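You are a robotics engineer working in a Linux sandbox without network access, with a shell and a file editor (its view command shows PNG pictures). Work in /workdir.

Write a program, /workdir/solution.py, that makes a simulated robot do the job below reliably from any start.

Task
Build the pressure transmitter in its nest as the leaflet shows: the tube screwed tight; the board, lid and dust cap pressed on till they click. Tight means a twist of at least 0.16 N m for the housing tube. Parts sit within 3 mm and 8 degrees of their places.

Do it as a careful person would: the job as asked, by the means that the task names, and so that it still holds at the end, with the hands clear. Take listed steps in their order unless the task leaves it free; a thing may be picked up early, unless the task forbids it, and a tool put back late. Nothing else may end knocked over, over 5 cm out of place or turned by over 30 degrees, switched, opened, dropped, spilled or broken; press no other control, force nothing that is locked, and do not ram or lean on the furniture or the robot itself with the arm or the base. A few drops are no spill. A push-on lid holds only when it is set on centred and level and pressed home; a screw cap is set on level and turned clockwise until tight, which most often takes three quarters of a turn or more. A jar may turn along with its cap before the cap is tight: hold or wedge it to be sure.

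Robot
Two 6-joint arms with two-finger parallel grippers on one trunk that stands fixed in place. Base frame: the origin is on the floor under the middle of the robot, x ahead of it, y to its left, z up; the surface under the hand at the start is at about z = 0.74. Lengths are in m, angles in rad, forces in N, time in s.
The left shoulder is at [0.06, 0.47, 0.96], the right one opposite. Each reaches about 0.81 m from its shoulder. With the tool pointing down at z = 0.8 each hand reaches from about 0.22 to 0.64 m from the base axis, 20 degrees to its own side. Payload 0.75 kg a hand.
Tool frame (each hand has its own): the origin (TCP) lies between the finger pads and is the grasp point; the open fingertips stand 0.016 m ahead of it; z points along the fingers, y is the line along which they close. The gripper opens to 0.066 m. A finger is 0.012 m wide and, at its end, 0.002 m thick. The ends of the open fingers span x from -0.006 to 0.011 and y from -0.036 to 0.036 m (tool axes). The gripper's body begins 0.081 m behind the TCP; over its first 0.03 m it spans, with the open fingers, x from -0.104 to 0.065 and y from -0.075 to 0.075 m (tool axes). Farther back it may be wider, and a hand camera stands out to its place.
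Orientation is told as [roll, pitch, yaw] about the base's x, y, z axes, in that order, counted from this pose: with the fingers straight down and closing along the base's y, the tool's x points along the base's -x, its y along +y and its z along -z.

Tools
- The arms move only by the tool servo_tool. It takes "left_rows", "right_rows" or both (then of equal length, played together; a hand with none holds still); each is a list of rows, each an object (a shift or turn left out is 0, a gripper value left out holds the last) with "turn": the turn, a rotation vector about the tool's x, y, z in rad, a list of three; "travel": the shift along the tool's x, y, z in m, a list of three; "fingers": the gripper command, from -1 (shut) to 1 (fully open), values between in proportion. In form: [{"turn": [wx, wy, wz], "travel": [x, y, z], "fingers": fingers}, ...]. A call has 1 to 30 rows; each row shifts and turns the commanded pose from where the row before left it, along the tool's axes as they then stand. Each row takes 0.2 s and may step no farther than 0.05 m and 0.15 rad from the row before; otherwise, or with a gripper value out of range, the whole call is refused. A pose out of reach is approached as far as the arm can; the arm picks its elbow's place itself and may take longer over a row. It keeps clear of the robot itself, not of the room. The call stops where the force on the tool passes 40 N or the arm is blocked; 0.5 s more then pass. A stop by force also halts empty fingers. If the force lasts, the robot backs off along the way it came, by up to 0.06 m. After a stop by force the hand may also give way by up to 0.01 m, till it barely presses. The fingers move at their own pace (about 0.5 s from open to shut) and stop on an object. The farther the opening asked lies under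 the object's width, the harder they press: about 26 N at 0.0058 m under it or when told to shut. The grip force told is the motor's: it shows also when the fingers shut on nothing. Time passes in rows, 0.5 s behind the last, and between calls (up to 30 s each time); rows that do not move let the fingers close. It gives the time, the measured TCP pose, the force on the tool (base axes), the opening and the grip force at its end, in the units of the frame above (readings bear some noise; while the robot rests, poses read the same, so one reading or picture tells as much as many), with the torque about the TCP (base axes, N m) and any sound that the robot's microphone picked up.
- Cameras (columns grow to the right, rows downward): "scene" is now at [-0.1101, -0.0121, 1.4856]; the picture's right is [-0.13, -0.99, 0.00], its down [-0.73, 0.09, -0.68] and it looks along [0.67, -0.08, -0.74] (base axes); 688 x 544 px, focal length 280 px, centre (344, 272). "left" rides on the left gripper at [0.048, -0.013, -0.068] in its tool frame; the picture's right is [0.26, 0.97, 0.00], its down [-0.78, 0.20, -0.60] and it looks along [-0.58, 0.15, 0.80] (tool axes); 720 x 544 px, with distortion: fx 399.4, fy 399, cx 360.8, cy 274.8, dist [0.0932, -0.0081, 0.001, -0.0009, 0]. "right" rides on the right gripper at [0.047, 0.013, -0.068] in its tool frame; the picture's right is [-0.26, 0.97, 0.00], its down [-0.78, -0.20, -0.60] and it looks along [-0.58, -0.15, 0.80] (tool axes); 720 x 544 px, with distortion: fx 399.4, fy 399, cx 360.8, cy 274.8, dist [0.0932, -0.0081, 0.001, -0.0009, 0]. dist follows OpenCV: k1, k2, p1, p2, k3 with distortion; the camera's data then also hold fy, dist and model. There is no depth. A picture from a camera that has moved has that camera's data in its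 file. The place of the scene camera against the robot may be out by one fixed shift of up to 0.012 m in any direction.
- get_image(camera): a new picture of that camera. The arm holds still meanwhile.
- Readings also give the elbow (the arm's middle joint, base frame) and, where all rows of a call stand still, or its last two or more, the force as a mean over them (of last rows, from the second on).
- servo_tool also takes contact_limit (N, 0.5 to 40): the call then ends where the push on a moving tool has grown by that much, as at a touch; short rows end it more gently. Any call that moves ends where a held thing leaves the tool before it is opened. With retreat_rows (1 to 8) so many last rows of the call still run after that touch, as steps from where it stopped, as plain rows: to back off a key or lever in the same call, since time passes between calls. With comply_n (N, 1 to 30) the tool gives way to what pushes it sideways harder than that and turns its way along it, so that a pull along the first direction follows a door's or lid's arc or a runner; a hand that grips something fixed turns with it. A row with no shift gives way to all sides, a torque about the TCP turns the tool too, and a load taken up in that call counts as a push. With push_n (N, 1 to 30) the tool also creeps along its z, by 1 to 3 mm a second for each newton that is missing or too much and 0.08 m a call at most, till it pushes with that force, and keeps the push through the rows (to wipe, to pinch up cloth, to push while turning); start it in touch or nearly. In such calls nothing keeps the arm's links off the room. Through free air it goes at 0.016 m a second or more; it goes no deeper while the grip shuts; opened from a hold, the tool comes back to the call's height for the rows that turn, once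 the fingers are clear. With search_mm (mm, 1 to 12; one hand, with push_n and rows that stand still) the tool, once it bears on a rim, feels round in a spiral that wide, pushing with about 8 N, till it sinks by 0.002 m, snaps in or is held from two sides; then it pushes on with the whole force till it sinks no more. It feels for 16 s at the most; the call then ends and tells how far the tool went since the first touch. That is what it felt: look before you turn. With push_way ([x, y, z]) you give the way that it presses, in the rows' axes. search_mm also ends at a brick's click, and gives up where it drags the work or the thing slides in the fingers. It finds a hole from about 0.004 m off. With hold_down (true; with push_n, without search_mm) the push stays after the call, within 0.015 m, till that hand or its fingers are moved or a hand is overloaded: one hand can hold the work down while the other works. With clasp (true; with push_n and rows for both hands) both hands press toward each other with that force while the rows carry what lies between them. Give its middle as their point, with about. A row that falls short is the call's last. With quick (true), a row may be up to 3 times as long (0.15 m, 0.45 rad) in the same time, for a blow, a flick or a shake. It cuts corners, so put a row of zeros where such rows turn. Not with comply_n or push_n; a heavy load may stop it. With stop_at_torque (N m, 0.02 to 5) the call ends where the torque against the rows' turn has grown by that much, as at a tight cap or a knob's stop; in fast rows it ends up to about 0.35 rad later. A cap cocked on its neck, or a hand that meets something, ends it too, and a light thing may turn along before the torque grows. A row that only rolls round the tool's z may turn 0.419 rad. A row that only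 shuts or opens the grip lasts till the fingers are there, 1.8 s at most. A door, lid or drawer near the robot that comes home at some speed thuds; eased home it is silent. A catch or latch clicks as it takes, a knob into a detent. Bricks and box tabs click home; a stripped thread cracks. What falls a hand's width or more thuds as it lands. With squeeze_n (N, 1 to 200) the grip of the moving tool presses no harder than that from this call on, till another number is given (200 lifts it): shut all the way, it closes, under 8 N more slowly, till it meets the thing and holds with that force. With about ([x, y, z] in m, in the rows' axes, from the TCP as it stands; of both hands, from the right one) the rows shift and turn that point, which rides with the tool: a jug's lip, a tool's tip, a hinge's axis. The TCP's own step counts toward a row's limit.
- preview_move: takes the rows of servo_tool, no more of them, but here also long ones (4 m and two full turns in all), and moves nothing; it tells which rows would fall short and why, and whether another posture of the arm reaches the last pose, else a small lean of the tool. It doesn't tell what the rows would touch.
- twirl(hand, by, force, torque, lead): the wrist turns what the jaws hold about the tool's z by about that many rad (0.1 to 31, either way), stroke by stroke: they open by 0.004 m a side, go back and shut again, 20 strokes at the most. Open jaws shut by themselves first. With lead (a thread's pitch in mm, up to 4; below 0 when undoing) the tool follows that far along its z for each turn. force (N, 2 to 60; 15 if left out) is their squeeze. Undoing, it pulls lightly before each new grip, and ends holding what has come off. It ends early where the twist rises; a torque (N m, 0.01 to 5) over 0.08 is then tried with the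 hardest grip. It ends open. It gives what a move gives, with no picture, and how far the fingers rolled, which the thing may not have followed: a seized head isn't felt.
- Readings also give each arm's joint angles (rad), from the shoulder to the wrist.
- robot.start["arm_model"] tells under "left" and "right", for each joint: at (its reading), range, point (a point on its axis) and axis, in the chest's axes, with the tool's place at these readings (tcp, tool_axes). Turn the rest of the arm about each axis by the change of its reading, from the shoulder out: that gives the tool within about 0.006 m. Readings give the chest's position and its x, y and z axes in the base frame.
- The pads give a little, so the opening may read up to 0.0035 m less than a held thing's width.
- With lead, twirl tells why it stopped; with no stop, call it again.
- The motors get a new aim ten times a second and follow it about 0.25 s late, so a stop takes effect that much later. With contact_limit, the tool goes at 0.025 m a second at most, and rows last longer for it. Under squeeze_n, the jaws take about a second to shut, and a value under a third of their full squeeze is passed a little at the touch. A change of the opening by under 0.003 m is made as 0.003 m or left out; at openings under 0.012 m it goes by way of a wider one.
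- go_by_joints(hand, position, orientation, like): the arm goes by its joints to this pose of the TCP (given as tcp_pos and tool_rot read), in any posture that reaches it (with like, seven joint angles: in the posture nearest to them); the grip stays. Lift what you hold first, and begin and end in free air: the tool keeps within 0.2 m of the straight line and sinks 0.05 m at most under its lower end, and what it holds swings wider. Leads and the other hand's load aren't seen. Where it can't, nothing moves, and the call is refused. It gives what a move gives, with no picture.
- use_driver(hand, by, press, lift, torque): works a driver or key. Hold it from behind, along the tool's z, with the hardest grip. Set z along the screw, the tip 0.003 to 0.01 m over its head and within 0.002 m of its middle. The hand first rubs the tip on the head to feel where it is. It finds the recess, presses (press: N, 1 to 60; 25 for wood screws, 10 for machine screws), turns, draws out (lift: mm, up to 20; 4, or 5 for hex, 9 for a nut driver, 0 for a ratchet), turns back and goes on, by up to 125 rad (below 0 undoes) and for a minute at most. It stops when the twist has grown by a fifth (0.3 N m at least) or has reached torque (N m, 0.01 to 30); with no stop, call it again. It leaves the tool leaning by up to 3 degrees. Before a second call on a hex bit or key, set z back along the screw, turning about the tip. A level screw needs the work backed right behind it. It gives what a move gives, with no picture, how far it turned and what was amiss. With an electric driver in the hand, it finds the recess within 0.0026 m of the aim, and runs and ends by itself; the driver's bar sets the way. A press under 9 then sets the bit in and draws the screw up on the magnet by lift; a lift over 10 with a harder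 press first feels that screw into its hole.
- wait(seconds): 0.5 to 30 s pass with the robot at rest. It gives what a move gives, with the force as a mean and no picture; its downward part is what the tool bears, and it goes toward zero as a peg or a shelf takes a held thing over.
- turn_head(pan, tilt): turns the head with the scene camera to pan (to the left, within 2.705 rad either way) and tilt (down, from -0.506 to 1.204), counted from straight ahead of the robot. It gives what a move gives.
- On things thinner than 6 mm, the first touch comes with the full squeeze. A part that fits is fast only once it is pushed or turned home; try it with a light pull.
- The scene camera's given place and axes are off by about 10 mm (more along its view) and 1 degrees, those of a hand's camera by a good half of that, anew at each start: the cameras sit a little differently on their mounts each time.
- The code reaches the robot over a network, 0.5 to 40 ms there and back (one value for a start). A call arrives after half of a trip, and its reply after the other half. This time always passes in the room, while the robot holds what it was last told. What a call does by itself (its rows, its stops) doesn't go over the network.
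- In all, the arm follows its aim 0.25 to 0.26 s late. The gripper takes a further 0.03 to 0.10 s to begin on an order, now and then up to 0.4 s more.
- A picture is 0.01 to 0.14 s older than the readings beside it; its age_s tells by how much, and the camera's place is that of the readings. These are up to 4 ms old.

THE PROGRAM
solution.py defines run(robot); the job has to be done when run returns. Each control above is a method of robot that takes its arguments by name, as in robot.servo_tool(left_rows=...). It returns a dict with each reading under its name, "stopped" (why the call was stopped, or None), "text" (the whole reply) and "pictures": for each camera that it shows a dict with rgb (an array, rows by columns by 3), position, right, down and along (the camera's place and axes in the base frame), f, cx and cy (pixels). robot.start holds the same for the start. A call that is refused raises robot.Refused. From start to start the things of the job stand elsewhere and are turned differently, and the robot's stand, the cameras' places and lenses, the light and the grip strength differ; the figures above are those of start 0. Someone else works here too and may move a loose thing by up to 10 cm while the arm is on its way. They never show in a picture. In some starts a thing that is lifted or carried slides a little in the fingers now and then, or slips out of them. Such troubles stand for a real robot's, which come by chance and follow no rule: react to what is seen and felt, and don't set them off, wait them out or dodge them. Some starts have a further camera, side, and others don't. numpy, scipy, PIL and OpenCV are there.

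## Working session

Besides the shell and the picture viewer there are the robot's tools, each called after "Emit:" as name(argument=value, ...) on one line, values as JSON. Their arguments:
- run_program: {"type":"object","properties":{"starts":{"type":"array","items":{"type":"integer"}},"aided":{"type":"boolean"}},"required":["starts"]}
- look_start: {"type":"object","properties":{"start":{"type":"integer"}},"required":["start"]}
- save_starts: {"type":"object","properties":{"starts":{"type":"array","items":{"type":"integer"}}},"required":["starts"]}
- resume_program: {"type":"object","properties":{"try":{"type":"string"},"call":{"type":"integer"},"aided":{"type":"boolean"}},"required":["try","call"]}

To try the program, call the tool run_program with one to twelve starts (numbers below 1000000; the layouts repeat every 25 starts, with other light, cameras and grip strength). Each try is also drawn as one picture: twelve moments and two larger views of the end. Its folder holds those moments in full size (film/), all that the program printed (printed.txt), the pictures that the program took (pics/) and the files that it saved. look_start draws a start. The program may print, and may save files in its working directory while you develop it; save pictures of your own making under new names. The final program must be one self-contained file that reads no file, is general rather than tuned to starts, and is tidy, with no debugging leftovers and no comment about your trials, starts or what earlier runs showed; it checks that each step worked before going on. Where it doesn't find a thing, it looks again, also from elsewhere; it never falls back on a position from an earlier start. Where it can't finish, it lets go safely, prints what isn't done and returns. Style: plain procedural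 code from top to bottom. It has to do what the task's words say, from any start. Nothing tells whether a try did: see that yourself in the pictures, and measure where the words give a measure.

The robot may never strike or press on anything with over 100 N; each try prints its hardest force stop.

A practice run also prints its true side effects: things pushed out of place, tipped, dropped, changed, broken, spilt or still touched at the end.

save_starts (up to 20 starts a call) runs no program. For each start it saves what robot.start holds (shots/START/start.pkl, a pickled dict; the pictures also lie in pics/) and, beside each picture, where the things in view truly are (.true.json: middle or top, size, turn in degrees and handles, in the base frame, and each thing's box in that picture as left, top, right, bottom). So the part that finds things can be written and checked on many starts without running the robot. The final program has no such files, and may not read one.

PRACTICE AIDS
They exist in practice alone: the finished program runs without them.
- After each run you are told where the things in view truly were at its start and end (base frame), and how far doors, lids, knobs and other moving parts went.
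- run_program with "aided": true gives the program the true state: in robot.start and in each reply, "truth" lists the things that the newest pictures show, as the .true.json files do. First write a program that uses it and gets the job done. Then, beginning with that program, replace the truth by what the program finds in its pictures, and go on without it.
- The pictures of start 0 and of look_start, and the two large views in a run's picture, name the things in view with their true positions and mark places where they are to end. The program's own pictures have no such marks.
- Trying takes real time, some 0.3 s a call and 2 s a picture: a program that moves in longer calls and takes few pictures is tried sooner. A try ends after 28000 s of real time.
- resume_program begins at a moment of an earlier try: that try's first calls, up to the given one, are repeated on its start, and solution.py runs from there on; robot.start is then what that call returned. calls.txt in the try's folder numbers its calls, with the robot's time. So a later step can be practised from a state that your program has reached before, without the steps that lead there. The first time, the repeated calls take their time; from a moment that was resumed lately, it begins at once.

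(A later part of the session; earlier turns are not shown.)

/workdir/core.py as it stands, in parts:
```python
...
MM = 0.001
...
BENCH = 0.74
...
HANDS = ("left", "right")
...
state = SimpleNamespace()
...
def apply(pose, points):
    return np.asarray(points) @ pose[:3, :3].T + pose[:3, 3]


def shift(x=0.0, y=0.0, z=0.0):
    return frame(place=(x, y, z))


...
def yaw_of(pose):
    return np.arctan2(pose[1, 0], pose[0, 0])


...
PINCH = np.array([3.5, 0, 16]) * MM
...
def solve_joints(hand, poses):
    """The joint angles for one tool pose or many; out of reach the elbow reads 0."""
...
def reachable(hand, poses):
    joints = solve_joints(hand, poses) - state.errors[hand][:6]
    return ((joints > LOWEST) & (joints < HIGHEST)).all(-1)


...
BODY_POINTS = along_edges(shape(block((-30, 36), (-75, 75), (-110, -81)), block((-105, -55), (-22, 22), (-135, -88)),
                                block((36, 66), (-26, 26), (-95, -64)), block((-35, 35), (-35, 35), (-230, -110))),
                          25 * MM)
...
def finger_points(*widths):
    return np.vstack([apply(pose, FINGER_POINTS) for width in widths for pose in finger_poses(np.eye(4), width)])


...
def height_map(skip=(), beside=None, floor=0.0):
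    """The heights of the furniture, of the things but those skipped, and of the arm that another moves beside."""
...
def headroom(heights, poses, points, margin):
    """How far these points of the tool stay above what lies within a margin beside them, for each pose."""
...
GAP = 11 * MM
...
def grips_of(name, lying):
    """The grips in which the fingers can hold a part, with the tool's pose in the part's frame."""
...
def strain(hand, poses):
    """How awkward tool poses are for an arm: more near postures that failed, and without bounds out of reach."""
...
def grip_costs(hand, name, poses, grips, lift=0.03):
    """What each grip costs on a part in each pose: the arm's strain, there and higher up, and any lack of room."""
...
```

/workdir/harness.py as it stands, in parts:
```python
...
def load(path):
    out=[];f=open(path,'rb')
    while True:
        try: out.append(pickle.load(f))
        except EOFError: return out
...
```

```bash
cd /workdir && cat src/10_head.py src/20_shapes.py src/30_arm.py
```

```text
"""Builds the pressure transmitter in its nest.

The arms are first calibrated on the nest, which is screwed to the bench. Each part is then found, gripped,
measured in the fingers by both hand cameras, set on the stack and checked there. Poses are 4x4 matrices in the
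base frame, in metres; shapes are given in millimetres.
"""
import contextlib
import functools
import itertools
from types import SimpleNamespace

import cv2
import numpy as np
from scipy.optimize import least_squares
from scipy.spatial import ConvexHull
from scipy.spatial.transform import Rotation

MM = 0.001
DEG = np.pi / 180
BENCH = 0.74
PLATE_FRONT, PLATE_HEIGHT = 0.174, 0.1
HANDS = ("left", "right")
OTHER = {"left": "right", "right": "left"}
SIDE = {"left": 1, "right": -1}
UP = np.array([0.0, 0.0, 1.0])

state = SimpleNamespace()


class Stuck(Exception):
    """The job cannot go on."""


class Lost(Exception):
    """The part in work is not where it was thought to be, or cannot be brought where it should go."""


# ---------------------------------------------------------------- poses

def turn(vector):
    return cv2.Rodrigues(np.array(vector, float))[0]


def frame(axes=np.eye(3), place=(0, 0, 0)):
    pose = np.eye(4)
    pose[:3, :3], pose[:3, 3] = axes, place
    return pose


def inverse(pose):
    return frame(pose[:3, :3].T, -pose[:3, :3].T @ pose[:3, 3])


def apply(pose, points):
    return np.asarray(points) @ pose[:3, :3].T + pose[:3, 3]


def shift(x=0.0, y=0.0, z=0.0):
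    return frame(place=(x, y, z))


def spin(angle):
    return frame(turn([0, 0, angle]))


def nudge(change):
    """The pose of a shift and a rotation vector."""
    return frame(turn(change[3:6]), change[:3])


def change_of(pose):
    return np.r_[pose[:3, 3], Rotation.from_matrix(pose[:3, :3]).as_rotvec()]


def blend(start, end, share):
    rotation = change_of(inverse(start) @ end)[3:]
    return frame(start[:3, :3] @ turn(rotation * share), start[:3, 3] + share * (end[:3, 3] - start[:3, 3]))


def yaw_of(pose):
    return np.arctan2(pose[1, 0], pose[0, 0])


def wrap(angle, period=2 * np.pi):
    return (angle + period / 2) % period - period / 2


def lean_of(pose):
    return np.arccos(np.clip(pose[2, 2], -1, 1))


def about(point, pose):
    """A motion that is made about a point instead of the origin."""
    return shift(*point) @ pose @ shift(*-point)


# ---------------------------------------------------------------- shapes

def lathe(profile, sides=36, at=(0, 0), phase=0.0):
    """The corners of a round solid, from (diameter, height) pairs."""
    a = phase + np.arange(sides) * 2 * np.pi / sides
    return np.vstack([np.c_[at[0] + d / 2 * np.cos(a), at[1] + d / 2 * np.sin(a), np.full(sides, z)]
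                      for d, z in profile])


def disc(diameter, low, high, sides=36, at=(0, 0)):
    return lathe([(diameter, low), (diameter, high)], sides, at)


def hexagon(*profile):
    """A six-sided solid, from (width across flats, height) pairs."""
    return lathe([(flats / np.cos(30 * DEG), z) for flats, z in profile], 6, phase=30 * DEG)


def block(xs, ys, zs):
    return np.array(list(itertools.product(xs, ys, zs)), float)


def shape(*solids, crease=56):
    """A union of convex solids: their face planes, and each edge with the two faces that meet in it.

    Edges show in a picture on the outline, and where the faces meet at more than the crease angle.
    """
    ends, faces, planes = [], [], []
    for corners in solids:
        hull = ConvexHull(corners * MM)
        equations = hull.equations
        planes.append(equations[np.unique(equations.round(6), axis=0, return_index=True)[1]])
        for i, j in np.ndindex(hull.neighbors.shape):
            k = hull.neighbors[i, j]
            if k > i and equations[i, :3] @ equations[k, :3] < 0.9999:
                ends.append(hull.points[np.delete(hull.simplices[i], j)])
                faces.append(equations[[i, k]])
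    faces = np.array(faces)
    corners = np.vstack(solids) * MM
    middle = (corners.min(0) + corners.max(0)) / 2
    return SimpleNamespace(solids=[s * MM for s in solids], corners=corners, planes=planes, ends=np.array(ends),
                           faces=faces, sharp=(faces[:, 0, :3] * faces[:, 1, :3]).sum(1) < np.cos(crease * DEG),
                           middle=middle, radius=np.linalg.norm(corners - middle, axis=1).max())


CARRIER = [disc(31.9, 0, 10.9), disc(26.4, -0.03, 0),
           *[block((9.5 * s, 14.7 * s), (-3.95, 3.95), (10.9, 24.8)) for s in (-1, 1)]]
SHAPES = {
    "nest": shape(block((-54.9, 54.9), (-42, 42), (0, 8.2)), hexagon((59.1, 8.2), (59.1, 35.2)),
                  hexagon((41.7, 35.2), (41.7, 35.23)),
                  *[disc(9.6, 8.2, 11.5, 16, (x, y)) for x in (-45, 45) for y in (-32, 32)]),
    "holder": shape(block((-65, 65), (-30, 30), (0, 21.6)), disc(22.4, 21.6, 21.63, 24, (-36, 0)),
                    disc(15.9, 21.6, 30, 20, (10, 0)), disc(11, 30, 34.5, 20, (10, 0)),
                    block((30, 60), (-6, 6), (21.6, 30.4))),
    "port": shape(disc(20.8, 0, 17.9), hexagon((39.4, 17.9), (41.4, 19.2), (41.4, 32.9), (39.4, 34.2)),
                  lathe([(34.2, 34.2), (34.2, 42.9), (31.8, 44)]), lathe([(12.2, 44), (12.2, 50.8), (9.6, 52.2)], 24),
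                  disc(2.6, 52.2, 52.23, 12), crease=40),
    "gasket": shape(lathe([(17.6 + 4.4 * np.cos(a), 2.2 + 2.2 * np.sin(a)) for a in np.arange(-3, 4) * 30 * DEG])),
    "cell": shape(lathe([(25.9, 0), (25.9, 13), (24.7, 13.6)]), disc(16.8, 13.6, 13.63), disc(8, 13.63, 13.66, 24),
                  disc(12.6, -0.03, 0, 24)),
    "carrier": shape(*CARRIER),
    "board": shape(block((-12, 12), (-0.8, 0.8), (0, 37.6))),
    "loaded carrier": shape(*CARRIER, block((-12, 12), (-0.8, 0.8), (11, 48.6)),
                            block((-4, 4), (-1.8, -0.8), (26, 34))),
    "tube": shape(lathe([(41.5, 0), (41.5, 11.4), (40, 12)]), disc(40, 12, 80), disc(34, 80, 80.03),
                  disc(35, -0.03, 0)),
    "lid": shape(disc(32, 0, 6.9), lathe([(39.7, 6.9), (39.7, 15.3), (36.8, 17)]),
                 lathe([(11.9, 17), (11.9, 28), (10.4, 28.8)], 24)),
    "cap": shape(lathe([(18.9, 0), (18.9, 0.9), (17.2, 14.7), (15.6, 15.7)]), disc(12.8, -0.03, 0, 24)),
    "mouth": shape(disc(34, -0.1, 0.1)),
    "plate": shape(block((-300, PLATE_FRONT / MM), (-800, 800), (0, PLATE_HEIGHT / MM))),
    "finger": shape(np.array([[-1.5, 0, 17], [8.5, 0, 17.8], [-1.5, 2, 17], [8.5, 2, 17.5], [-26, 7, -50],
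                              [36, 7, -50], [-26, 30, -50], [36, 32, -50], [14.3, 17.3, -15]])),
}

# The three straight edges that the hand's camera sees of a fingertip, in the tool frame with the fingers shut.
TIP_EDGES = MM * np.array([[(0.5, -0.09, 17.25), (6.5, 0.03, 17.48)], [(-3.31, 0.24, 13.8), (-13.69, 3.13, -15)],
                           [(8.29, 3.11, 14.55), (12.94, 13.05, -8.4)]])

# ---------------------------------------------------------------- arms
# Joints: waist, shoulder, elbow, forearm roll, wrist pitch, wrist roll, counted alike for both arms.

SHOULDER = {hand: np.array([0.06, 0.47 * SIDE[hand], 0.96]) for hand in HANDS}
UPPER_ARM, FOREARM, HAND_LENGTH = np.array([0.05955, 0, 0.3]), 0.3, 0.2
DOWN = np.diag([-1.0, 1.0, -1.0])
FLANGE = turn([0, -np.pi / 2, 0]) @ DOWN
LOWEST = np.array([-1.8, -1.0, 0.47, -2.6, 0.22, -2.9])
HIGHEST = np.array([1.8, 1.19, 2.9, 2.6, 2.1, 2.9])
STIFFNESS = np.array([250.0, 280.0, 230.0, 25.0, 45.0, 10.0])
MIRROR = {hand: np.array([-side, 1, 1, -side, 1, -side]) for hand, side in SIDE.items()}
OPEN = 0.066
PINCH = np.array([3.5, 0, 16]) * MM


def chain(hand, joints):
    """The tool's pose, the joints' axes and a point on each."""
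    axes, points = [], []
    rotation, place = np.eye(3), SHOULDER[hand]
    links = (np.zeros(3), UPPER_ARM, [FOREARM, 0, 0], np.zeros(3), np.zeros(3), [HAND_LENGTH, 0, 0])
    for axis, angle, link in zip((2, 1, 1, 0, 1, 0), joints - [0, 0, np.pi / 2, 0, 0, 0], links):
        axes.append(rotation[:, axis])
        points.append(place)
        rotation = rotation @ turn(np.eye(3)[axis] * angle)
        place = place + rotation @ link
    return frame(rotation @ FLANGE, place), np.array(axes), np.array(points)


def jacobian(hand, joints, point):
    _, axes, points = chain(hand, joints)
    return np.vstack([np.cross(axes, point - points).T, axes.T])


def solve_joints(hand, poses):
    """The joint angles for one tool pose or many; out of reach the elbow reads 0."""
    wrist = poses[..., :3, 3] - HAND_LENGTH * poses[..., :3, 2] - SHOULDER[hand]
    waist = np.arctan2(wrist[..., 1], wrist[..., 0])
    span, upper = np.linalg.norm(wrist, axis=-1), np.linalg.norm(UPPER_ARM)
    bend = np.arccos(np.clip((span ** 2 - upper ** 2 - FOREARM ** 2) / (2 * upper * FOREARM), -1, 1))
    crook = np.arctan2(UPPER_ARM[0], UPPER_ARM[2])
    shoulder = np.arccos(wrist[..., 2] / span) - crook - np.arctan2(FOREARM * np.sin(bend),
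                                                                    upper + FOREARM * np.cos(bend))
    elbow = bend + crook
    forearm = Rotation.from_euler("ZY", np.c_[waist.ravel(), (shoulder + elbow).ravel() - np.pi / 2]).inv()
    m = forearm.as_matrix().reshape(waist.shape + (3, 3)) @ poses[..., :3, :3] @ FLANGE.T
    return np.stack([waist, shoulder, np.where(bend > 0, elbow, 0), np.arctan2(m[..., 1, 0], -m[..., 2, 0]),
                     np.arccos(np.clip(m[..., 0, 0], -1, 1)), np.arctan2(m[..., 0, 1], m[..., 0, 2])], -1)


def levers(hand, joints):
    """How far the hand's weight hangs out from each joint."""
    tool = chain(hand, joints)[0]
    return -jacobian(hand, joints, apply(tool, [0, 0, -0.12]))[2]


def true_joints(hand, joints, errors=None):
    """The links' angles at these motor readings: each is off by a constant and sags with its lever."""
    errors = state.errors[hand] if errors is None else errors
    return joints + errors[:6] + errors[6:12] * (levers(hand, joints) - [0, 0.4, 0.25, 0, 0, 0])


def motor_joints(hand, tool):
    joints = solve_joints(hand, tool)
    motors = joints - state.errors[hand][:6]
    return np.clip(motors - (true_joints(hand, motors) - joints), -3, HIGHEST + 0.03)


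def read_pose(reply, hand):
    return frame(Rotation.from_euler("xyz", reply[hand + "_tool_rot"]).as_matrix() @ DOWN, reply[hand + "_tcp_pos"])


def read_joints(hand):
    """The motors' angles: their coarse readings, refined by the tool's pose."""
    joints = np.delete(state.reply[hand + "_joint angles"], 2) * MIRROR[hand]
    rough, read = chain(hand, joints)[0], read_pose(state.reply, hand)
    miss = np.r_[read[:3, 3] - rough[:3, 3], change_of(read @ inverse(rough))[3:]]
    weights = np.array([8, 8, 8, 0.6, 0.6, 0.6])
    rates = weights[:, None] * jacobian(hand, joints, rough[:3, 3])
    return joints + np.linalg.solve(rates.T @ rates + np.eye(6), rates.T @ (weights * miss))


def tool_pose(hand):
    return chain(hand, true_joints(hand, read_joints(hand)))[0]


def opening(hand):
    return state.reply[hand + "_opening"]


def reachable(hand, poses):
    joints = solve_joints(hand, poses) - state.errors[hand][:6]
    return ((joints > LOWEST) & (joints < HIGHEST)).all(-1)


def bearing(hand, point):
    return np.arctan2(point[1] - SHOULDER[hand][1], point[0] - SHOULDER[hand][0])


def slanted(heading, slant, place=(0, 0, 0)):
    """A tool pose whose fingers lean from straight down toward a heading, the camera behind them."""
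    return frame(turn([0, 0, heading]) @ turn([0, -slant, 0]) @ DOWN, place)


def play(hand, aims, step=0.03, fingers=None, **options):
    """Sends the motors through these joint aims. The commanded pose is kept track of."""
    rows, joints = [], state.aim[hand]
    pose = chain(hand, joints)[0]
    for aim in aims:
        count = 1
        while True:
            poses = [chain(hand, joints + (aim - joints) * (i + 1) / count)[0] for i in range(count)]
            moves = np.array([change_of(inverse(a) @ b) for a, b in zip([pose] + poses, poses)])
            excess = max(np.linalg.norm(moves[:, :3], axis=1).max() / step,
                         np.linalg.norm(moves[:, 3:], axis=1).max() / min(0.14, 6 * step))
            if excess <= 1:
                break
            count = int(np.ceil(count * excess))
        rows += [{"travel": move[:3].tolist(), "turn": move[3:].tolist()} for move in moves]
        joints, pose = aim, poses[-1]
    if fingers is not None:
        rows[0]["fingers"] = float(np.clip(2 * fingers / OPEN - 1, -1, 1))
    state.aim[hand], way = joints, joints - state.aim[hand]
    for first in range(0, len(rows), 30):
        state.reply = state.robot.servo_tool(**{hand + "_rows": rows[first:first + 30]}, **options)
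        state.clicks += any(sound in state.reply["text"].partition("heard:")[2] for sound in ("snap", "click"))
        stopped = state.reply["stopped"]
        if stopped or "out of reach" in state.reply["text"]:
            state.aim[hand] = read_joints(hand) if stopped else aim_for(hand, read_joints(hand), way)
            state.adrift.add(hand)
            if stopped and "left the tool" in stopped and hand in state.held:
                raise Lost
            return False
    return True


def give(hand, joints, force):
    """How far the joints yield to a force on the fingertips."""
    return jacobian(hand, joints, apply(chain(hand, joints)[0], PINCH))[:3].T @ force / STIFFNESS


def lags(hand, joints):
    """How far each joint trails its aim while it slides backward (row 0) and forward (row 1)."""
    lever = levers(hand, joints)
    weight = PARTS[state.held[hand][0]].weight if hand in state.held else 0
    return (MM * np.array([[3, 72 * lever[1], 16, 3.5, 6, 4.5], [-2.5, 14 * lever[1], -3, -3.5, -6, -4.5]])
            + give(hand, joints, -weight * UP) + state.lag_change[hand])


def learn_lags(hand, goal, way):
    miss = np.clip(read_joints(hand) - goal, -5 * MM, 5 * MM)
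    state.lag_change[hand] = np.clip(state.lag_change[hand] + 0.3 * np.array([miss * (way < 0), miss * (way > 0)]),
                                     -15 * MM, 15 * MM)


def aim_for(hand, goal, way):
    """An aim that leads each moving joint by its friction, and leaves the others in the middle of their play."""
    back, forward = lags(hand, goal)
    return goal - (back + forward + np.sign(way) * (forward - back)) / 2


def follow(hand, goals, step=0.03, **options):
    """Takes the motors through these joint goals."""
    aims = [aim_for(hand, goal, goal - last) for last, goal in zip([read_joints(hand)] + goals, goals)]
    return play(hand, aims + aims[-1:], step, **options)


def glide(hand, goal, step=0.03, **options):
    """Moves the tool along a straight line."""
    start = tool_pose(hand)
    move = change_of(inverse(start) @ goal)
    count = int(max(np.linalg.norm(move[:3]) / step, np.linalg.norm(move[3:]) / min(0.14, 6 * step)) * 1.15) + 1
    return follow(hand, [motor_joints(hand, blend(start, goal, (i + 1) / count)) for i in range(count)], step,
                  **options)


def miss_of(hand, goal, point):
    """The shift of a point of the tool, and the turn, that are left to a goal pose."""
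    tool = tool_pose(hand)
    return np.r_[apply(goal, point) - apply(tool, point), change_of(goal @ inverse(tool))[3:]]


def inch(hand, goal, point, push=0.0, learn=True):
    """One small step, with a push downward. Joints that would hardly move stay, and the others make up for them."""
    joints = read_joints(hand)
    weights = 1 / (MM * np.array([0.15, 0.15, 0.5, 8, 8, 8]))
    rates = weights[:, None] * jacobian(hand, true_joints(hand, joints), apply(tool_pose(hand), point))
    miss = weights * np.clip(miss_of(hand, goal, point), *np.outer([-1, 1], np.repeat([8 * MM, 5 * DEG], 3)))
    free = np.ones(6, bool)
    for least in ([0, 0, 8, 0, 0, 0], [1.2, 1.5, 0, 0, 0, 0], [0, 0, 0, 1, 1, 6], np.zeros(6)):
        move = np.zeros(6)
        move[free] = np.linalg.lstsq(rates[:, free], miss, rcond=None)[0]
        free &= np.abs(move) >= MM * np.array(least)
    move /= max(1, np.abs(move).max() / 0.12)
    aim = aim_for(hand, joints + move, move) + give(hand, joints, -push * UP)
    done = play(hand, [aim, aim])
    if done and learn:
        learn_lags(hand, joints + move, move)
    return done


def settle(hand, goal, point=PINCH, within=0.6 * MM, tries=10):
    """Brings a point of the tool to rest on its goal. Each try scatters anew, so the wish is eased as they go."""
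    def there():
        return np.linalg.norm(miss_of(hand, goal, point) * [1, 1, 0.4, 0.02, 0.02, 0.02]) < within * (1 + count / tries)

    if not reachable(hand, goal):
        return False
    anchor(hand)
    for count in range(2 * tries):
        if there() and bear(hand, 0) and there():
            return True
        if not inch(hand, goal, point):
            return False
    return np.linalg.norm(miss_of(hand, goal, point)[:3]) < 4 * MM


def bear(hand, push, torque=0.0):
    """Stays in place, bearing down with a force and twisting clockwise about the upright with a torque."""
    joints = read_joints(hand)
    yielded = give(hand, joints, -push * UP) - chain(hand, joints)[1][:, 2] * torque / STIFFNESS
    return play(hand, [aim_for(hand, joints, np.where(np.abs(yielded) > 2 * MM, yielded, 0)) + yielded] * 3)


def set_fingers(hand, width, squeeze=200):
    return play(hand, [state.aim[hand]], fingers=width, squeeze_n=squeeze)


def swing(hand, goal):
    """Goes by the joints through free air. This also fixes the commanded pose anew."""
    joints = motor_joints(hand, goal)
    joints = joints - lags(hand, joints).mean(0)
    pose = chain(hand, joints)[0]
    try:
        state.reply = state.robot.go_by_joints(
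            hand=hand, position=pose[:3, 3].tolist(), like=np.insert(joints * MIRROR[hand], 2, 0).tolist(),
            orientation=Rotation.from_matrix(pose[:3, :3] @ DOWN).as_euler("xyz").tolist())
    except state.robot.Refused:
        return follow(hand, [joints])
    if state.reply["stopped"]:
        state.aim[hand] = read_joints(hand)
        state.adrift.add(hand)
        return False
    state.aim[hand] = joints
    state.adrift.discard(hand)
    return True


def anchor(hand):
    """After a stop the commanded pose is known only roughly; it is fixed anew where the tool is."""
    if hand in state.adrift:
        swing(hand, tool_pose(hand))
```

View /workdir/v/a.png

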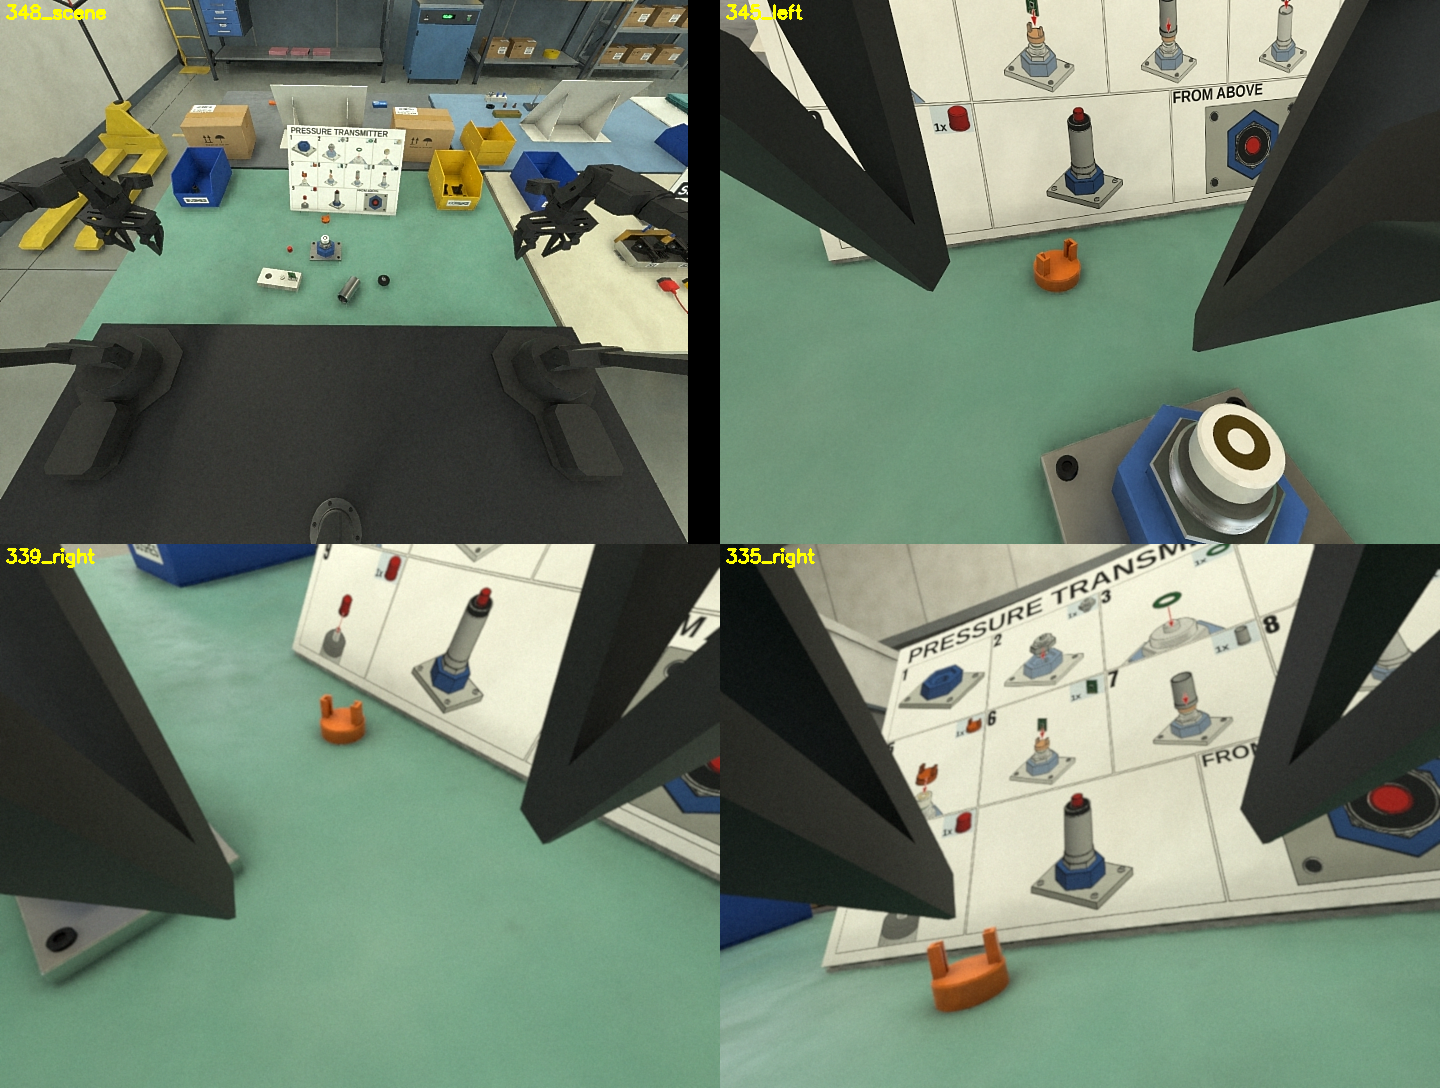

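```bash
cd /workdir && cat src/60_find.py && cat harness.py t60.py full.py exp4.py
```

```text
# ---------------------------------------------------------------- finding the loose things

LOOSE = ("holder", "carrier", "cap", "lid", "cell", "tube", "port")
ON_HOLDER = {"gasket": shift(10 * MM, 0, 30 * MM), "board": shift(45 * MM, 0, 22.2 * MM)}
# The distance, slant and swivel from which a hand looks at a thing.
VIEWPOINTS = ((0.09, 0, 0), (0.09, -10, 40), (0.09, 10, -40))
COLLAR, TUBE_LENGTH = 11.7 * MM, 80 * MM
END_FOR_END = frame(turn([np.pi, 0, 0]), TUBE_LENGTH * UP)


def things_but(*names):
    return [(name, pose) for name, pose in state.things.items() if name not in names]


def on_bench(name):
    return apply(state.things[name], SHAPES[name].corners)[:, 2].min() < BENCH + 5 * MM


def in_furniture(name, pose):
    return height_at(state.furniture, middle_of(name, pose)) > 0


def at_rest(name, pose, slide, swivel):
    """The unknown pose of a resting thing. It may slide and swivel, and roll about its axis if it leans."""
    axes = frame(turn([0, 0, np.arctan2(pose[1, 2], pose[0, 2])]), middle_of(name, pose))
    rolls, turns = leaning(pose) and name in PERIOD, leaning(pose) or name in PERIOD
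    return unknown(name, pose, (slide, slide, 1, swivel if rolls else 0.6, 0.6, swivel if turns else 0.01), axes)


def round_tube(view, pose, height):
    """How clearly a line runs round the tube at a height, and how much the colour differs across it.

    Where that place is hidden, the values tell for nothing.
    """
    angles, eye = np.arange(0, 360, 4) * DEG, view.pose[:3, 3]
    outward = np.c_[np.cos(angles), np.sin(angles), 0 * angles]
    ring = apply(pose, 20.4 * MM * outward + height * UP)
    seen = ((outward @ pose[:3, :3].T) * (eye - ring)).sum(1) > 0.3 * np.linalg.norm(eye - ring, axis=1)
    for name, place in [("finger", finger) for finger in view.fingers] + things_but("tube"):
        seen &= ~hidden(name, place, eye, ring, 3 * MM)
    seen &= in_picture(view, pixels_of(view, ring))
    if seen.sum() < 8:
        return SimpleNamespace(line=0.007, step=0.11)
    pixels = pixels_of(view, ring[seen, None] + np.arange(-4, 4.1, 0.4)[:, None] * MM * pose[:3, 2])
    colours = np.log(cv2.remap(view.image, pixels.astype(np.float32), None, cv2.INTER_LINEAR) + 10)
    light = colours.mean(2)
    return SimpleNamespace(line=np.abs(light[:, 3:-3] - (light[:, :-6] + light[:, 6:]) / 2).mean(0).max(),
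                           step=np.abs(colours[:, :3].mean(1) - colours[:, -3:].mean(1)).mean())


def collar_shows(view, pose):
    """Whether the tube's collar is at the foot of this pose: a line with steel on both sides, and none at the top."""
    collar, plain, end = (round_tube(view, pose, height) for height in (COLLAR, TUBE_LENGTH - COLLAR, TUBE_LENGTH))
    return collar.line > 2 * plain.line and collar.step < end.step


def is_real(view, body):
    """Whether enough of a fitted body shows. The tube mirrors the mat, so less is asked of its outline."""
    if body.count < 25 or in_furniture(body.name, body.pose):
        return False
    return body.support > 0.42 and collar_shows(view, body.pose) if body.name == "tube" else body.support > 0.55


def recognise(view, name, place, reach=0.045):
    """The fitted body of a thing that rests near a place, or None.

    Streaks of light on a lying tube look like its sides, so it is also tried to both sides of where it seems to be.
    Its plain end looks like the collar's edge, so it is also tried the other way round.
    """
    spotted = spot(view, name, place, np.array([reach, reach]), (1 + (name == "holder")) * MM, RESTS[name])
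    guesses, bodies, others, best = [], [], things_but(name), spotted[0][0]
    for score, pose in [pair for pair in spotted if pair[0] > max(0.1, best - 0.45)]:
        rolls = (-20, 0, 20) if name == "port" and lean_of(pose) > 2 else (0,)
        guesses += [(score, *aligned(view, name, pose @ spin(roll * DEG), (0,), 32, others)) for roll in rolls]
    for score, _, pose in sorted(guesses, key=lambda guess: -guess[1] - 0.1 * guess[0])[:12]:
        turns = (-8, -4, 0, 4, 8) if name in PERIOD or leaning(pose) else (0,)
        pose = aligned(view, name, pose, turns, 12, others)[1]
        lying_tube = name == "tube" and leaning(pose)
        for aside in range(-18, 19, 3) if lying_tube and score > best - 0.1 else (0,):
            start = shift(*np.cross(pose[:3, 2], UP) * aside * MM) @ pose
            for _ in range(1 + lying_tube):
                body = at_rest(name, start, 6, 8)
                fit([view], [body], (5, 4, 3, 2, 2) if lying_tube else (5, 5, 4, 3, 3, 2, 2, 2, 2), others)
                if is_real(view, body):
                    bodies.append((body.support + 0.2 * score + 0.12 * np.log(body.count), body))
                    break
                start = body.pose @ shift(z=COLLAR) @ END_FOR_END
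    return max(bodies, key=lambda pair: pair[0], default=(0, None))[1]


def in_sight(hand, name, pose):
    """A test of tool poses: whether the camera would see a thing past the others."""
    points = apply(pose, SHAPES[name].corners[::5])

    def sees(tool):
        eye, others = (tool @ state.mount[hand])[:3, 3], things_but(name, *ON_HOLDER) + [("plate", shift(z=BENCH))]
        return np.any([hidden(other, place, eye, points) for other, place in others], 0).mean() < 0.15
    return sees


def nearer_hand(point):
    return min(HANDS, key=lambda hand: np.linalg.norm(point - SHOULDER[hand]) + 9 * (hand in state.held))


def examine(name, rough, wish=VIEWPOINTS[0]):
    """Looks closely at the place where a thing seems to be. If it is there, notes its pose and returns the view."""
    point = middle_of(name, rough)
    hand = nearer_hand(point)
    park(OTHER[hand])
    if not (go_to_see(hand, point, *wish, floor=CLUTTER, sees=in_sight(hand, name, rough))
            or go_to_see(hand, point, *wish, floor=CLUTTER)):
        return None
    view = look(hand)
    riders = [n for n in ON_HOLDER if name == "holder" and n in state.on_holder]
    for rider in riders:
        state.things.pop(rider, None)
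    body = recognise(view, name, point)
    if body:
        state.things[name] = body.pose
    for rider in riders if name in state.things else ():
        state.things[rider] = state.things[name] @ ON_HOLDER[rider]
    return body and view


def candidates(view, name):
    """The places at which the scene camera may be seeing a thing, the likeliest first."""
    found = []
    for score, pose in spot_in_scene(view, name, RESTS[name]):
        if score > 0.2 and all(np.linalg.norm(middle_of(name, pose) - middle_of(name, p)) > 0.04 for p in found):
            found.append(pose)
    return found[:3]


def scan(name, point, wish):
    """Looks over the patch round a point with a hand's camera, and examines what seems to be the thing."""
    hand = nearer_hand(point)
    park(OTHER[hand])
    if not go_to_see(hand, point, 0.2, -10, wish[2], floor=CLUTTER):
        return None
    for score, pose in spot(look(hand), name, point, np.array([0.14, 0.14]), 2 * MM, RESTS[name], 2):
        if score > 0.25 and not in_furniture(name, pose):
            return examine(name, pose, wish)
    return None


def find(name, last=None):
    """Searches for a thing: where the scene camera points, round its last place, then over the bench patch by patch."""
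    last = state.things.pop(name, last)
    park(*HANDS)
    places = candidates(survey(), name)
    for wish in VIEWPOINTS:
        for pose in places:
            if view := examine(name, pose, wish):
                return view
        if last is not None and (view := scan(name, middle_of(name, last) * [1, 1, 0] + BENCH * UP, wish)):
            return view
    for wish, x, y in itertools.product(VIEWPOINTS, (0.29, 0.55), (0.0, 0.2, -0.2, 0.4, -0.4, 0.6, -0.6)):
        if view := scan(name, np.array([x, y, BENCH]), wish):
            return view
    raise Stuck(f"the {name} was not found")


def take_stock():
    view = survey()
    for name in LOOSE:
        for pose in candidates(view, name)[:1]:
            state.things[name] = pose
    for name in sorted(LOOSE, key=lambda n: (n != "holder", -middle_of(n)[1] if n in state.things else 9)):
        if name not in state.things or not examine(name, state.things[name]):
            find(name)


def check_bench():
    """Makes sure by the scene camera that the loose things are still where they were, and follows any that is not."""
    park(*HANDS)
    view = survey()
    for name in ["holder"] + [name for name in missing() if name not in ON_HOLDER]:
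        lean = min(RESTS[name], key=lambda rest: abs(rest * DEG - lean_of(state.things[name])))
        score = spot(view, name, middle_of(name), np.array([0.018, 0.018]), 3 * MM, [lean])[0][0]
        if score < 0.3 and on_bench(name) and not examine(name, state.things[name]):
            find(name)
"""Development harness: logs replies for replay, draws fits, keeps checkpoints."""
import pickle, cv2, numpy as np, sys, time, os, zlib
np.set_printoptions(precision=2,suppress=True,linewidth=220)
class Logged:
    def __init__(s,robot,n=0):
        s.robot=robot;s.start=robot.start;s.Refused=robot.Refused;s.n=n;s.f=open('replies.pkl','wb');s.truth={}
        s.keep('start',{},robot.start)
    def keep(s,name,kw,r):
        if isinstance(r,dict) and 'pictures' in r and name not in('get_image','start'): r={k:v for k,v in r.items() if k!='pictures'}
        pickle.dump((name,kw,r,),s.f);s.f.flush()
        if isinstance(r,dict):
            t=r.get('truth') or []
            for x in (t['things'] if isinstance(t,dict) else t): s.truth[x['name']]=x
    def __getattr__(s,name):
        def call(**kw):
            s.n+=1
            try: r=getattr(s.robot,name)(**kw)
            except s.Refused as e:
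                s.keep(name,kw,str(e));print('REFUSED',name,e);raise
            s.keep(name,kw,r)
            if isinstance(r,dict) and 'heard:' in r.get('text',''): log(s.n,'HEARD',r['text'].partition('heard:')[2].split('\n')[0])
            return r
        return call
def load(path):
    out=[];f=open(path,'rb')
    while True:
        try: out.append(pickle.load(f))
        except EOFError: return out
class Replay:
    class Refused(Exception): pass
        s.log=load(path);s.start=s.log[0][2];s.i=0
    def __getattr__(s,name):
        def call(**kw):
            s.i+=1
            if s.i>=len(s.log): raise SystemExit('end of log')
            n,k,r=s.log[s.i]
            if n!=name: raise SystemExit(f'replay differs at {s.i}: {n} vs {name}')
            if isinstance(r,str): raise s.Refused(r)
            return r
        return call
def overlay(c,view,bodies,pose=None,screens=(),size=None,scale=1):
    from types import SimpleNamespace
    v=SimpleNamespace(**vars(view));v.pose=view.pose if pose is None else pose
    im=v.rgb[...,::-1].copy();x0=y0=0
    if size:
        m=c.pixels_of(v,c.middle_of(*bodies[0]));x0=int(np.clip(m[0]-size/2,0,im.shape[1]-size));y0=int(np.clip(m[1]-size/2,0,im.shape[0]-size));im=im[y0:y0+size,x0:x0+size]
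    im=cv2.resize(im,None,fx=scale,fy=scale,interpolation=cv2.INTER_CUBIC)
    for i,(n,p) in enumerate(bodies):
        pts,ways=c.outline(v,n,p,[b for j,b in enumerate(bodies) if j!=i]+list(screens),4)
        if not len(pts): continue
        px,ac=c.edge_pixels(v,pts,ways);off,cl=c.snap(v,px,ac,2)
        for q,o,k in zip(px,off,cl):
            q=((q-[x0,y0]+.5)*scale-.5).round().astype(int);cv2.circle(im,(int(q[0]),int(q[1])),1 if scale>1 else 0,(0,255,255) if k>.1 and abs(o)<1 else (255,0,255),-1)
    return im[::-1,::-1].copy()
def instrument(c):
    fit=c.fit;os.makedirs('fits',exist_ok=True)
    def drawn(views,bodies,*a,**k):
        cams=fit(views,bodies,*a,**k);drawn.n+=1
        if getattr(c.state,'quiet',False) or sys._getframe(1).f_code.co_name=='sought' or (sys._getframe(1).f_code.co_name=='fit_stack' and a[0][0]==6) or sys._getframe(1).f_code.co_name=='place_camera': return cams
        ims=[overlay(c,v,[(b.name,b.pose) for b in bodies],cam.pose,k.get('screens',()),320,2) for v,cam in zip(views,cams)]
        im=np.hstack(ims);cv2.putText(im,' '.join(f'{b.name} {b.support:.2f}/{b.count}' for b in bodies),(5,20),0,.6,(0,255,255),2)
        cv2.imwrite(f'fits/{c.state.robot.n:04d}_{drawn.n:03d}_{bodies[0].name}.jpg',im);return cams
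    drawn.n=0;c.fit=drawn
    sought=c.sought
    def shown(views,body,screens):
        b=sought(views,body,screens);drawn.n+=1
        if sys._getframe(1).f_code.co_name!='fit_stack':
            im=np.hstack([overlay(c,v,[(b.name,b.pose)],None,screens,320,2) for v in views]);cv2.putText(im,f'{b.name} {b.support:.2f}/{b.count}',(5,20),0,.6,(0,255,255),2)
            cv2.imwrite(f'fits/{c.state.robot.n:04d}_{drawn.n:03d}_{b.name}.jpg',im)
        return b
    c.sought=shown
def checkpoint(c,tag):
    d={k:v for k,v in vars(c.state).items() if k!='robot'};d['sightings']=[type(v)(**{k:x for k,x in vars(v).items() if k in('hand','joints','seen_from','white')}) for v in d['sightings']];d['reply']={k:v for k,v in d['reply'].items() if k!='pictures'}
    pickle.dump((c.state.robot.n,d),open(f'ck_{tag}.pkl','wb'));log(f'== checkpoint {tag} after call {c.state.robot.n}')
def restore(c,robot,path):
    n,d=pickle.load(open(path,'rb'));c.state.steps=list(c.LEAFLET);c.state.relays=[];c.state.adrift=set();c.state.failures={h:[] for h in c.HANDS};vars(c.state).update(d);c.state.robot=Logged(robot,n)
NAMES={'pressure port':'port','sealing gasket':'gasket','measuring cell':'cell','board carrier':'carrier','circuit board':'board','housing tube':'tube','connector lid':'lid','dust cap':'cap','parts holder':'holder','transmitter leaflet':'leaflet'}
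LOG=None
def log(*a):
    global LOG
    if LOG is None: LOG=open('log.txt','w')
    print(*a,file=LOG,flush=True)
def compare(c,truth,out=print):
    for t in truth.values():
        n=NAMES.get(t['name'])
        if n in c.state.things:
            p=c.state.things[n];lean=np.degrees(c.lean_of(p));yaw=np.degrees(c.yaw_of(p) if lean<45 else np.arctan2(p[1,2],p[0,2]))
            per=360 if lean>45 else c.PERIOD.get(n,1e-9)
            out(f"{n:8s}",np.array(t['centre']),(c.middle_of(n)-t['centre'])*1000,'lean %.1f/%s'%(lean,t['tilt']),'dyaw %.1f'%c.wrap(yaw-t['yaw'],per))

def rel(c,nm,pose):
    return (c.change_of(c.inverse(c.nearest_turn(nm,c.seat_of(nm),pose))@pose)*1000).round(1)
def truth_of(c,nm):
    for k,t in c.state.robot.truth.items():
        if NAMES.get(k)==nm: return f"TRUE {(np.array(t['centre'])*1000).round().astype(int)} yaw {t['yaw']} tilt {t['tilt']}"
    return ''
def trace(c,*names):
    for n in names:
        def wrap(f,n):
            def g(*a,**k):
                st=c.state;h=a[0] if a and isinstance(a[0],str) and a[0] in c.HANDS else a[0].hand if n=='pick' else None;x='';n0=st.robot.n
                try: r=f(*a,**k)
                except (c.Lost,c.Stuck) as e:
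                    log(st.robot.n,n,h or '','RAISED',repr(e),f'w{c.opening(h)*1000:.1f}' if h else '');raise
                if n=='settle': x=f"{st.robot.n-n0} calls {(c.miss_of(a[0],a[1],a[2] if len(a)>2 else c.PINCH)*1000).round(1)}"
                if n=='inch': x=f"{(c.miss_of(a[0],a[1],a[2])*1000).round(1)} z{c.apply(c.tool_pose(h),a[2])[2]*1000:.1f} push {a[3] if len(a)>3 else 0:.0f} F{st.reply[h+'_wrist_force']} w{c.opening(h)*1000:.1f}"
                if n=='bear': x=f"{a[1:]} z{c.apply(c.tool_pose(h),c.PINCH)*1000} F{st.reply[h+'_wrist_force']} twist {c.twist(h):.2f} w{c.opening(h)*1000:.1f}"
                if n=='lower': x=f"{st.robot.n-n0} calls left {r*1000:.1f}";
                if n=='gauge':
                    nm=st.held[h][0];x=f"rel {rel(c,nm,c.held_pose(h))} intool {c.apply(st.held[h][1],[0,0,c.PARTS[nm].height])*1000} axis {(st.held[h][1][:3,2]*1000).round()} sup {st.support:.2f}"
                if n=='fit_stack':
                    st.support=r[0].support
                    if not r[1]: log(st.robot.n,'STACK NOT WHOLE')
                    return r
                if n=='inspect': x=f"{a[0]} rel {rel(c,a[0],st.things[a[0]])} sup {st.support:.2f} {truth_of(c,a[0])}"
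                if n=='set_fingers':
                    if a[1]>0: return r
                    x=f"-> {c.opening(h)*1000:.1f} {st.reply[h+'_gripper_force']}N"
                if n in('resight','examine','find'):
                    nm=a[1] if n=='resight' else a[0];x=f"{nm} {bool(r)} "+(f"{c.middle_of(nm)*1000} lean {np.degrees(c.lean_of(st.things[nm])):.0f} " if nm in st.things else '')+truth_of(c,nm)
                if n=='plan' and np.isinf(r.cost): x=f"{a[0]} NO GRIP"
                elif n=='plan': x=f"{r.name} cost {r.cost:.2f} {r.hand} relay {r.relay} q {c.solve_joints(r.hand,st.things[r.name]@r.grip['tool'])} {c.solve_joints(r.hand,r.goal@r.grip['tool'])} w{r.grip['width']*1000:.0f} skew {r.skew:.2f}"
                if n in('travel','glide','play') and r: return r
                if n=='play': x=(st.reply['stopped'] or st.reply['text'][-300:])[:300].replace('\n',' ')
                if n in('fasten','note_built'): x=a[0]
                log(st.robot.n,n,h or '',r if isinstance(r,(bool,np.bool_)) and n!='resight' else '',x)
                if n=='note_built': checkpoint(c,a[0])
                if n=='take_stock': compare(c,st.robot.truth,log);checkpoint(c,'stock')
                return r
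            return g
        setattr(c,n,wrap(getattr(c,n),n))
ALL='inch settle bear lower gauge fit_stack inspect set_fingers resight examine find plan travel glide play watch pick line_up insert set_down empty press_with_tips is_tight screw_tube fasten note_built take_stock roll_clear'.split()
def tv(c,r,name):
    r.get_image(camera='scene')
    for k,t in r.truth.items():
        if NAMES.get(k) in name: log('TRUTH',k,t['centre'],t['yaw'],t['tilt'],t.get('foot_top_z'))
import pickle,core as c,harness as H,numpy as np
from core import *
n,d=pickle.load(open('runs/075_start158/ck_gasket.pkl','rb'));vars(state).update(d)
state.things['cell']=seat_of('cell');note_built('cell')
name='loaded carrier';start=state.things[name];print(start)
rests=free_rests(name,0)
with foreseen(name): onward=[min(plan_seating(name,r).cost,40) for r in rests]
print(np.round(onward,1))
for lean in (30,112,-112):
    more=free_rests(name,lean);o2=[5+plan_move(name,r,rests,0.03,onward).cost for r in more];print(lean,np.round(o2,1))
    rests=np.r_[rests,more];onward+=o2
    print(plan_move(name,start,rests,0.03,onward).cost)
g=grips_of(name,True)
for h in HANDS:
  for dx in (0,0.01,0.02,0.04): print(h,dx,np.isfinite(grip_costs(h,name,(shift(dx)@start)[None],g)).sum())
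tools=start@g['tool'];ok=(abs(tools[:,2,1])<.2)&(tools[:,2,2]<-.7)
for t,w in zip(tools[ok][::2],g['width'][ok][::2]):
    if w>.03: print(t[:3,2],t[:3,0],solve_joints('left',t),strain('left',t),off_plate(t,10*MM),headroom(height_map((name,)),t,BODY_POINTS,8*MM))
import sys; sys.path.insert(0,'/workdir')
import core as c, harness as H, traceback, time, shutil
def run(robot):
    shutil.copy('/workdir/core.py','core_used.py')
    r=H.Logged(robot);c.state.robot=r;t=time.time()
    H.instrument(c);H.trace(c,*H.ALL)
    try: c.run(r)
    except Exception: H.log(traceback.format_exc());traceback.print_exc()
    H.log('END',c.state.built,r.n,'calls',round(time.time()-t),'s; clock',c.state.reply['clock'])
import sys; sys.path.insert(0,'/workdir')
import core as c, harness as H, numpy as np, pickle, traceback
from core import *
def run(robot):
    H.restore(c,robot,'/workdir/runs/087_start5032/ck_stock.pkl');H.instrument(c);H.trace(c,*H.ALL)
    try:
        for wish in VIEWPOINTS*4:
            if missing()[0]=='port': c.mount(missing()[0],wish)
    except Exception: H.log(traceback.format_exc())
    H.log('END',state.built)
```

```bash
cd /workdir && cat > t61.py <<'E'
import pickle,core as c,harness as H,numpy as np,cv2
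from core import *
n,d=pickle.load(open('runs/079_start164/ck_cell.pkl','rb'));vars(state).update(d)
name='carrier';p=state.things[name];print(p[:3,3],np.degrees(yaw_of(p)),state.things['nest'][:3,3])
p=p.copy();p[:2,3]=(0.660,0.058);state.things[name]=p
g=grips_of(name,False)
tools=p@g['tool']
hm=height_map((name,*state.built))
for h in HANDS:
    s=strain(h,tools);s2=strain(h,shift(z=.03)@tools);lvl=(np.abs(tools[...,2,1])<.55)&(tools[...,2,2]<0)
    ok=np.isfinite(s)&np.isfinite(s2)&lvl
    print(h,'reach',ok.sum(),'finite',np.isfinite(grip_costs(h,name,p[None],g)).sum())
    J=solve_joints(h,tools)-state.errors[h][:6]
    rr=reachable(h,tools)&lvl
    print(' reachable',rr.sum())
    for i in np.where(rr)[0][:60]:
        w=g['width'][i];t=tools[i]
        print('  ',np.round(np.degrees(np.arccos(-t[2,2]))),'w',round(w*1000,1),'z',round((apply(t,PINCH)[2]-BENCH)*1000,1),J[i],round(float(s[i]),1),round(float(s2[i]),1),
          'fing',round(headroom(hm,t,finger_points(w,w+GAP),2*MM)*1000,1),'body',round(headroom(height_map((name,)),t,BODY_POINTS,8*MM)*1000,1))
im=(np.clip(height_map()*8,0,1)*255).astype(np.uint8)[::-1,::-1];cv2.imwrite('v/a.png',cv2.resize(im,None,fx=1.5,fy=1.5))
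E
python3 t61.py
```

```text
[ 0.62 -0.03  0.74] 112.91996449309055 [0.51 0.05 0.74]
left reach 0 finite 0
 reachable 13
   60.0 w 32.0 z 5.8 [-0.51  1.19  0.97 -1.62  0.4  -1.33] inf 9.8 fing 0.8 body -36.4
   54.0 w 32.0 z 5.7 [-0.51  1.18  0.9  -1.13  0.4  -1.82] inf 8.3 fing 0.9 body -21.2
   66.0 w 32.0 z 5.9 [-0.69  1.18  1.06  2.28  0.39  0.68] inf 13.0 fing 0.8 body -62.4
   60.0 w 32.0 z 5.8 [-0.68  1.16  1.02  1.83  0.29  1.13] inf 10.7 fing 0.9 body -48.8
   54.0 w 32.0 z 5.7 [-0.68  1.16  0.96  1.12  0.29  1.84] inf 8.5 fing 0.9 body -35.1
   48.0 w 32.0 z 5.5 [-0.67  1.18  0.85  0.6   0.4   2.36] inf 7.7 fing 1.0 body -21.3
   54.0 w 32.0 z 5.7 [-0.52  1.19  0.88 -1.07  0.41  1.26] inf 7.3 fing 0.5 body 1.9
   60.0 w 32.0 z 5.8 [-0.51  1.18  0.95 -1.56  0.39  1.75] inf 9.9 fing 0.5 body -8.5
   48.0 w 32.0 z 5.5 [-0.6   1.16  0.86 -0.16  0.33  0.17] inf 5.0 fing 0.5 body -15.8
   48.0 w 32.0 z 5.5 [-0.67  1.19  0.81  0.56  0.42 -0.74] inf 5.5 fing 0.5 body -6.0
   54.0 w 32.0 z 5.7 [-0.68  1.16  0.93  1.04  0.3  -1.22] inf 7.2 fing 0.5 body -18.2
   60.0 w 32.0 z 5.8 [-0.68  1.16  1.01  1.76  0.29 -1.94] inf 11.1 fing 0.5 body -31.0
   66.0 w 32.0 z 5.9 [-0.69  1.17  1.06  2.25  0.38 -2.42] inf 15.0 fing 0.5 body -50.0
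right reach 0 finite 0
 reachable 0
```

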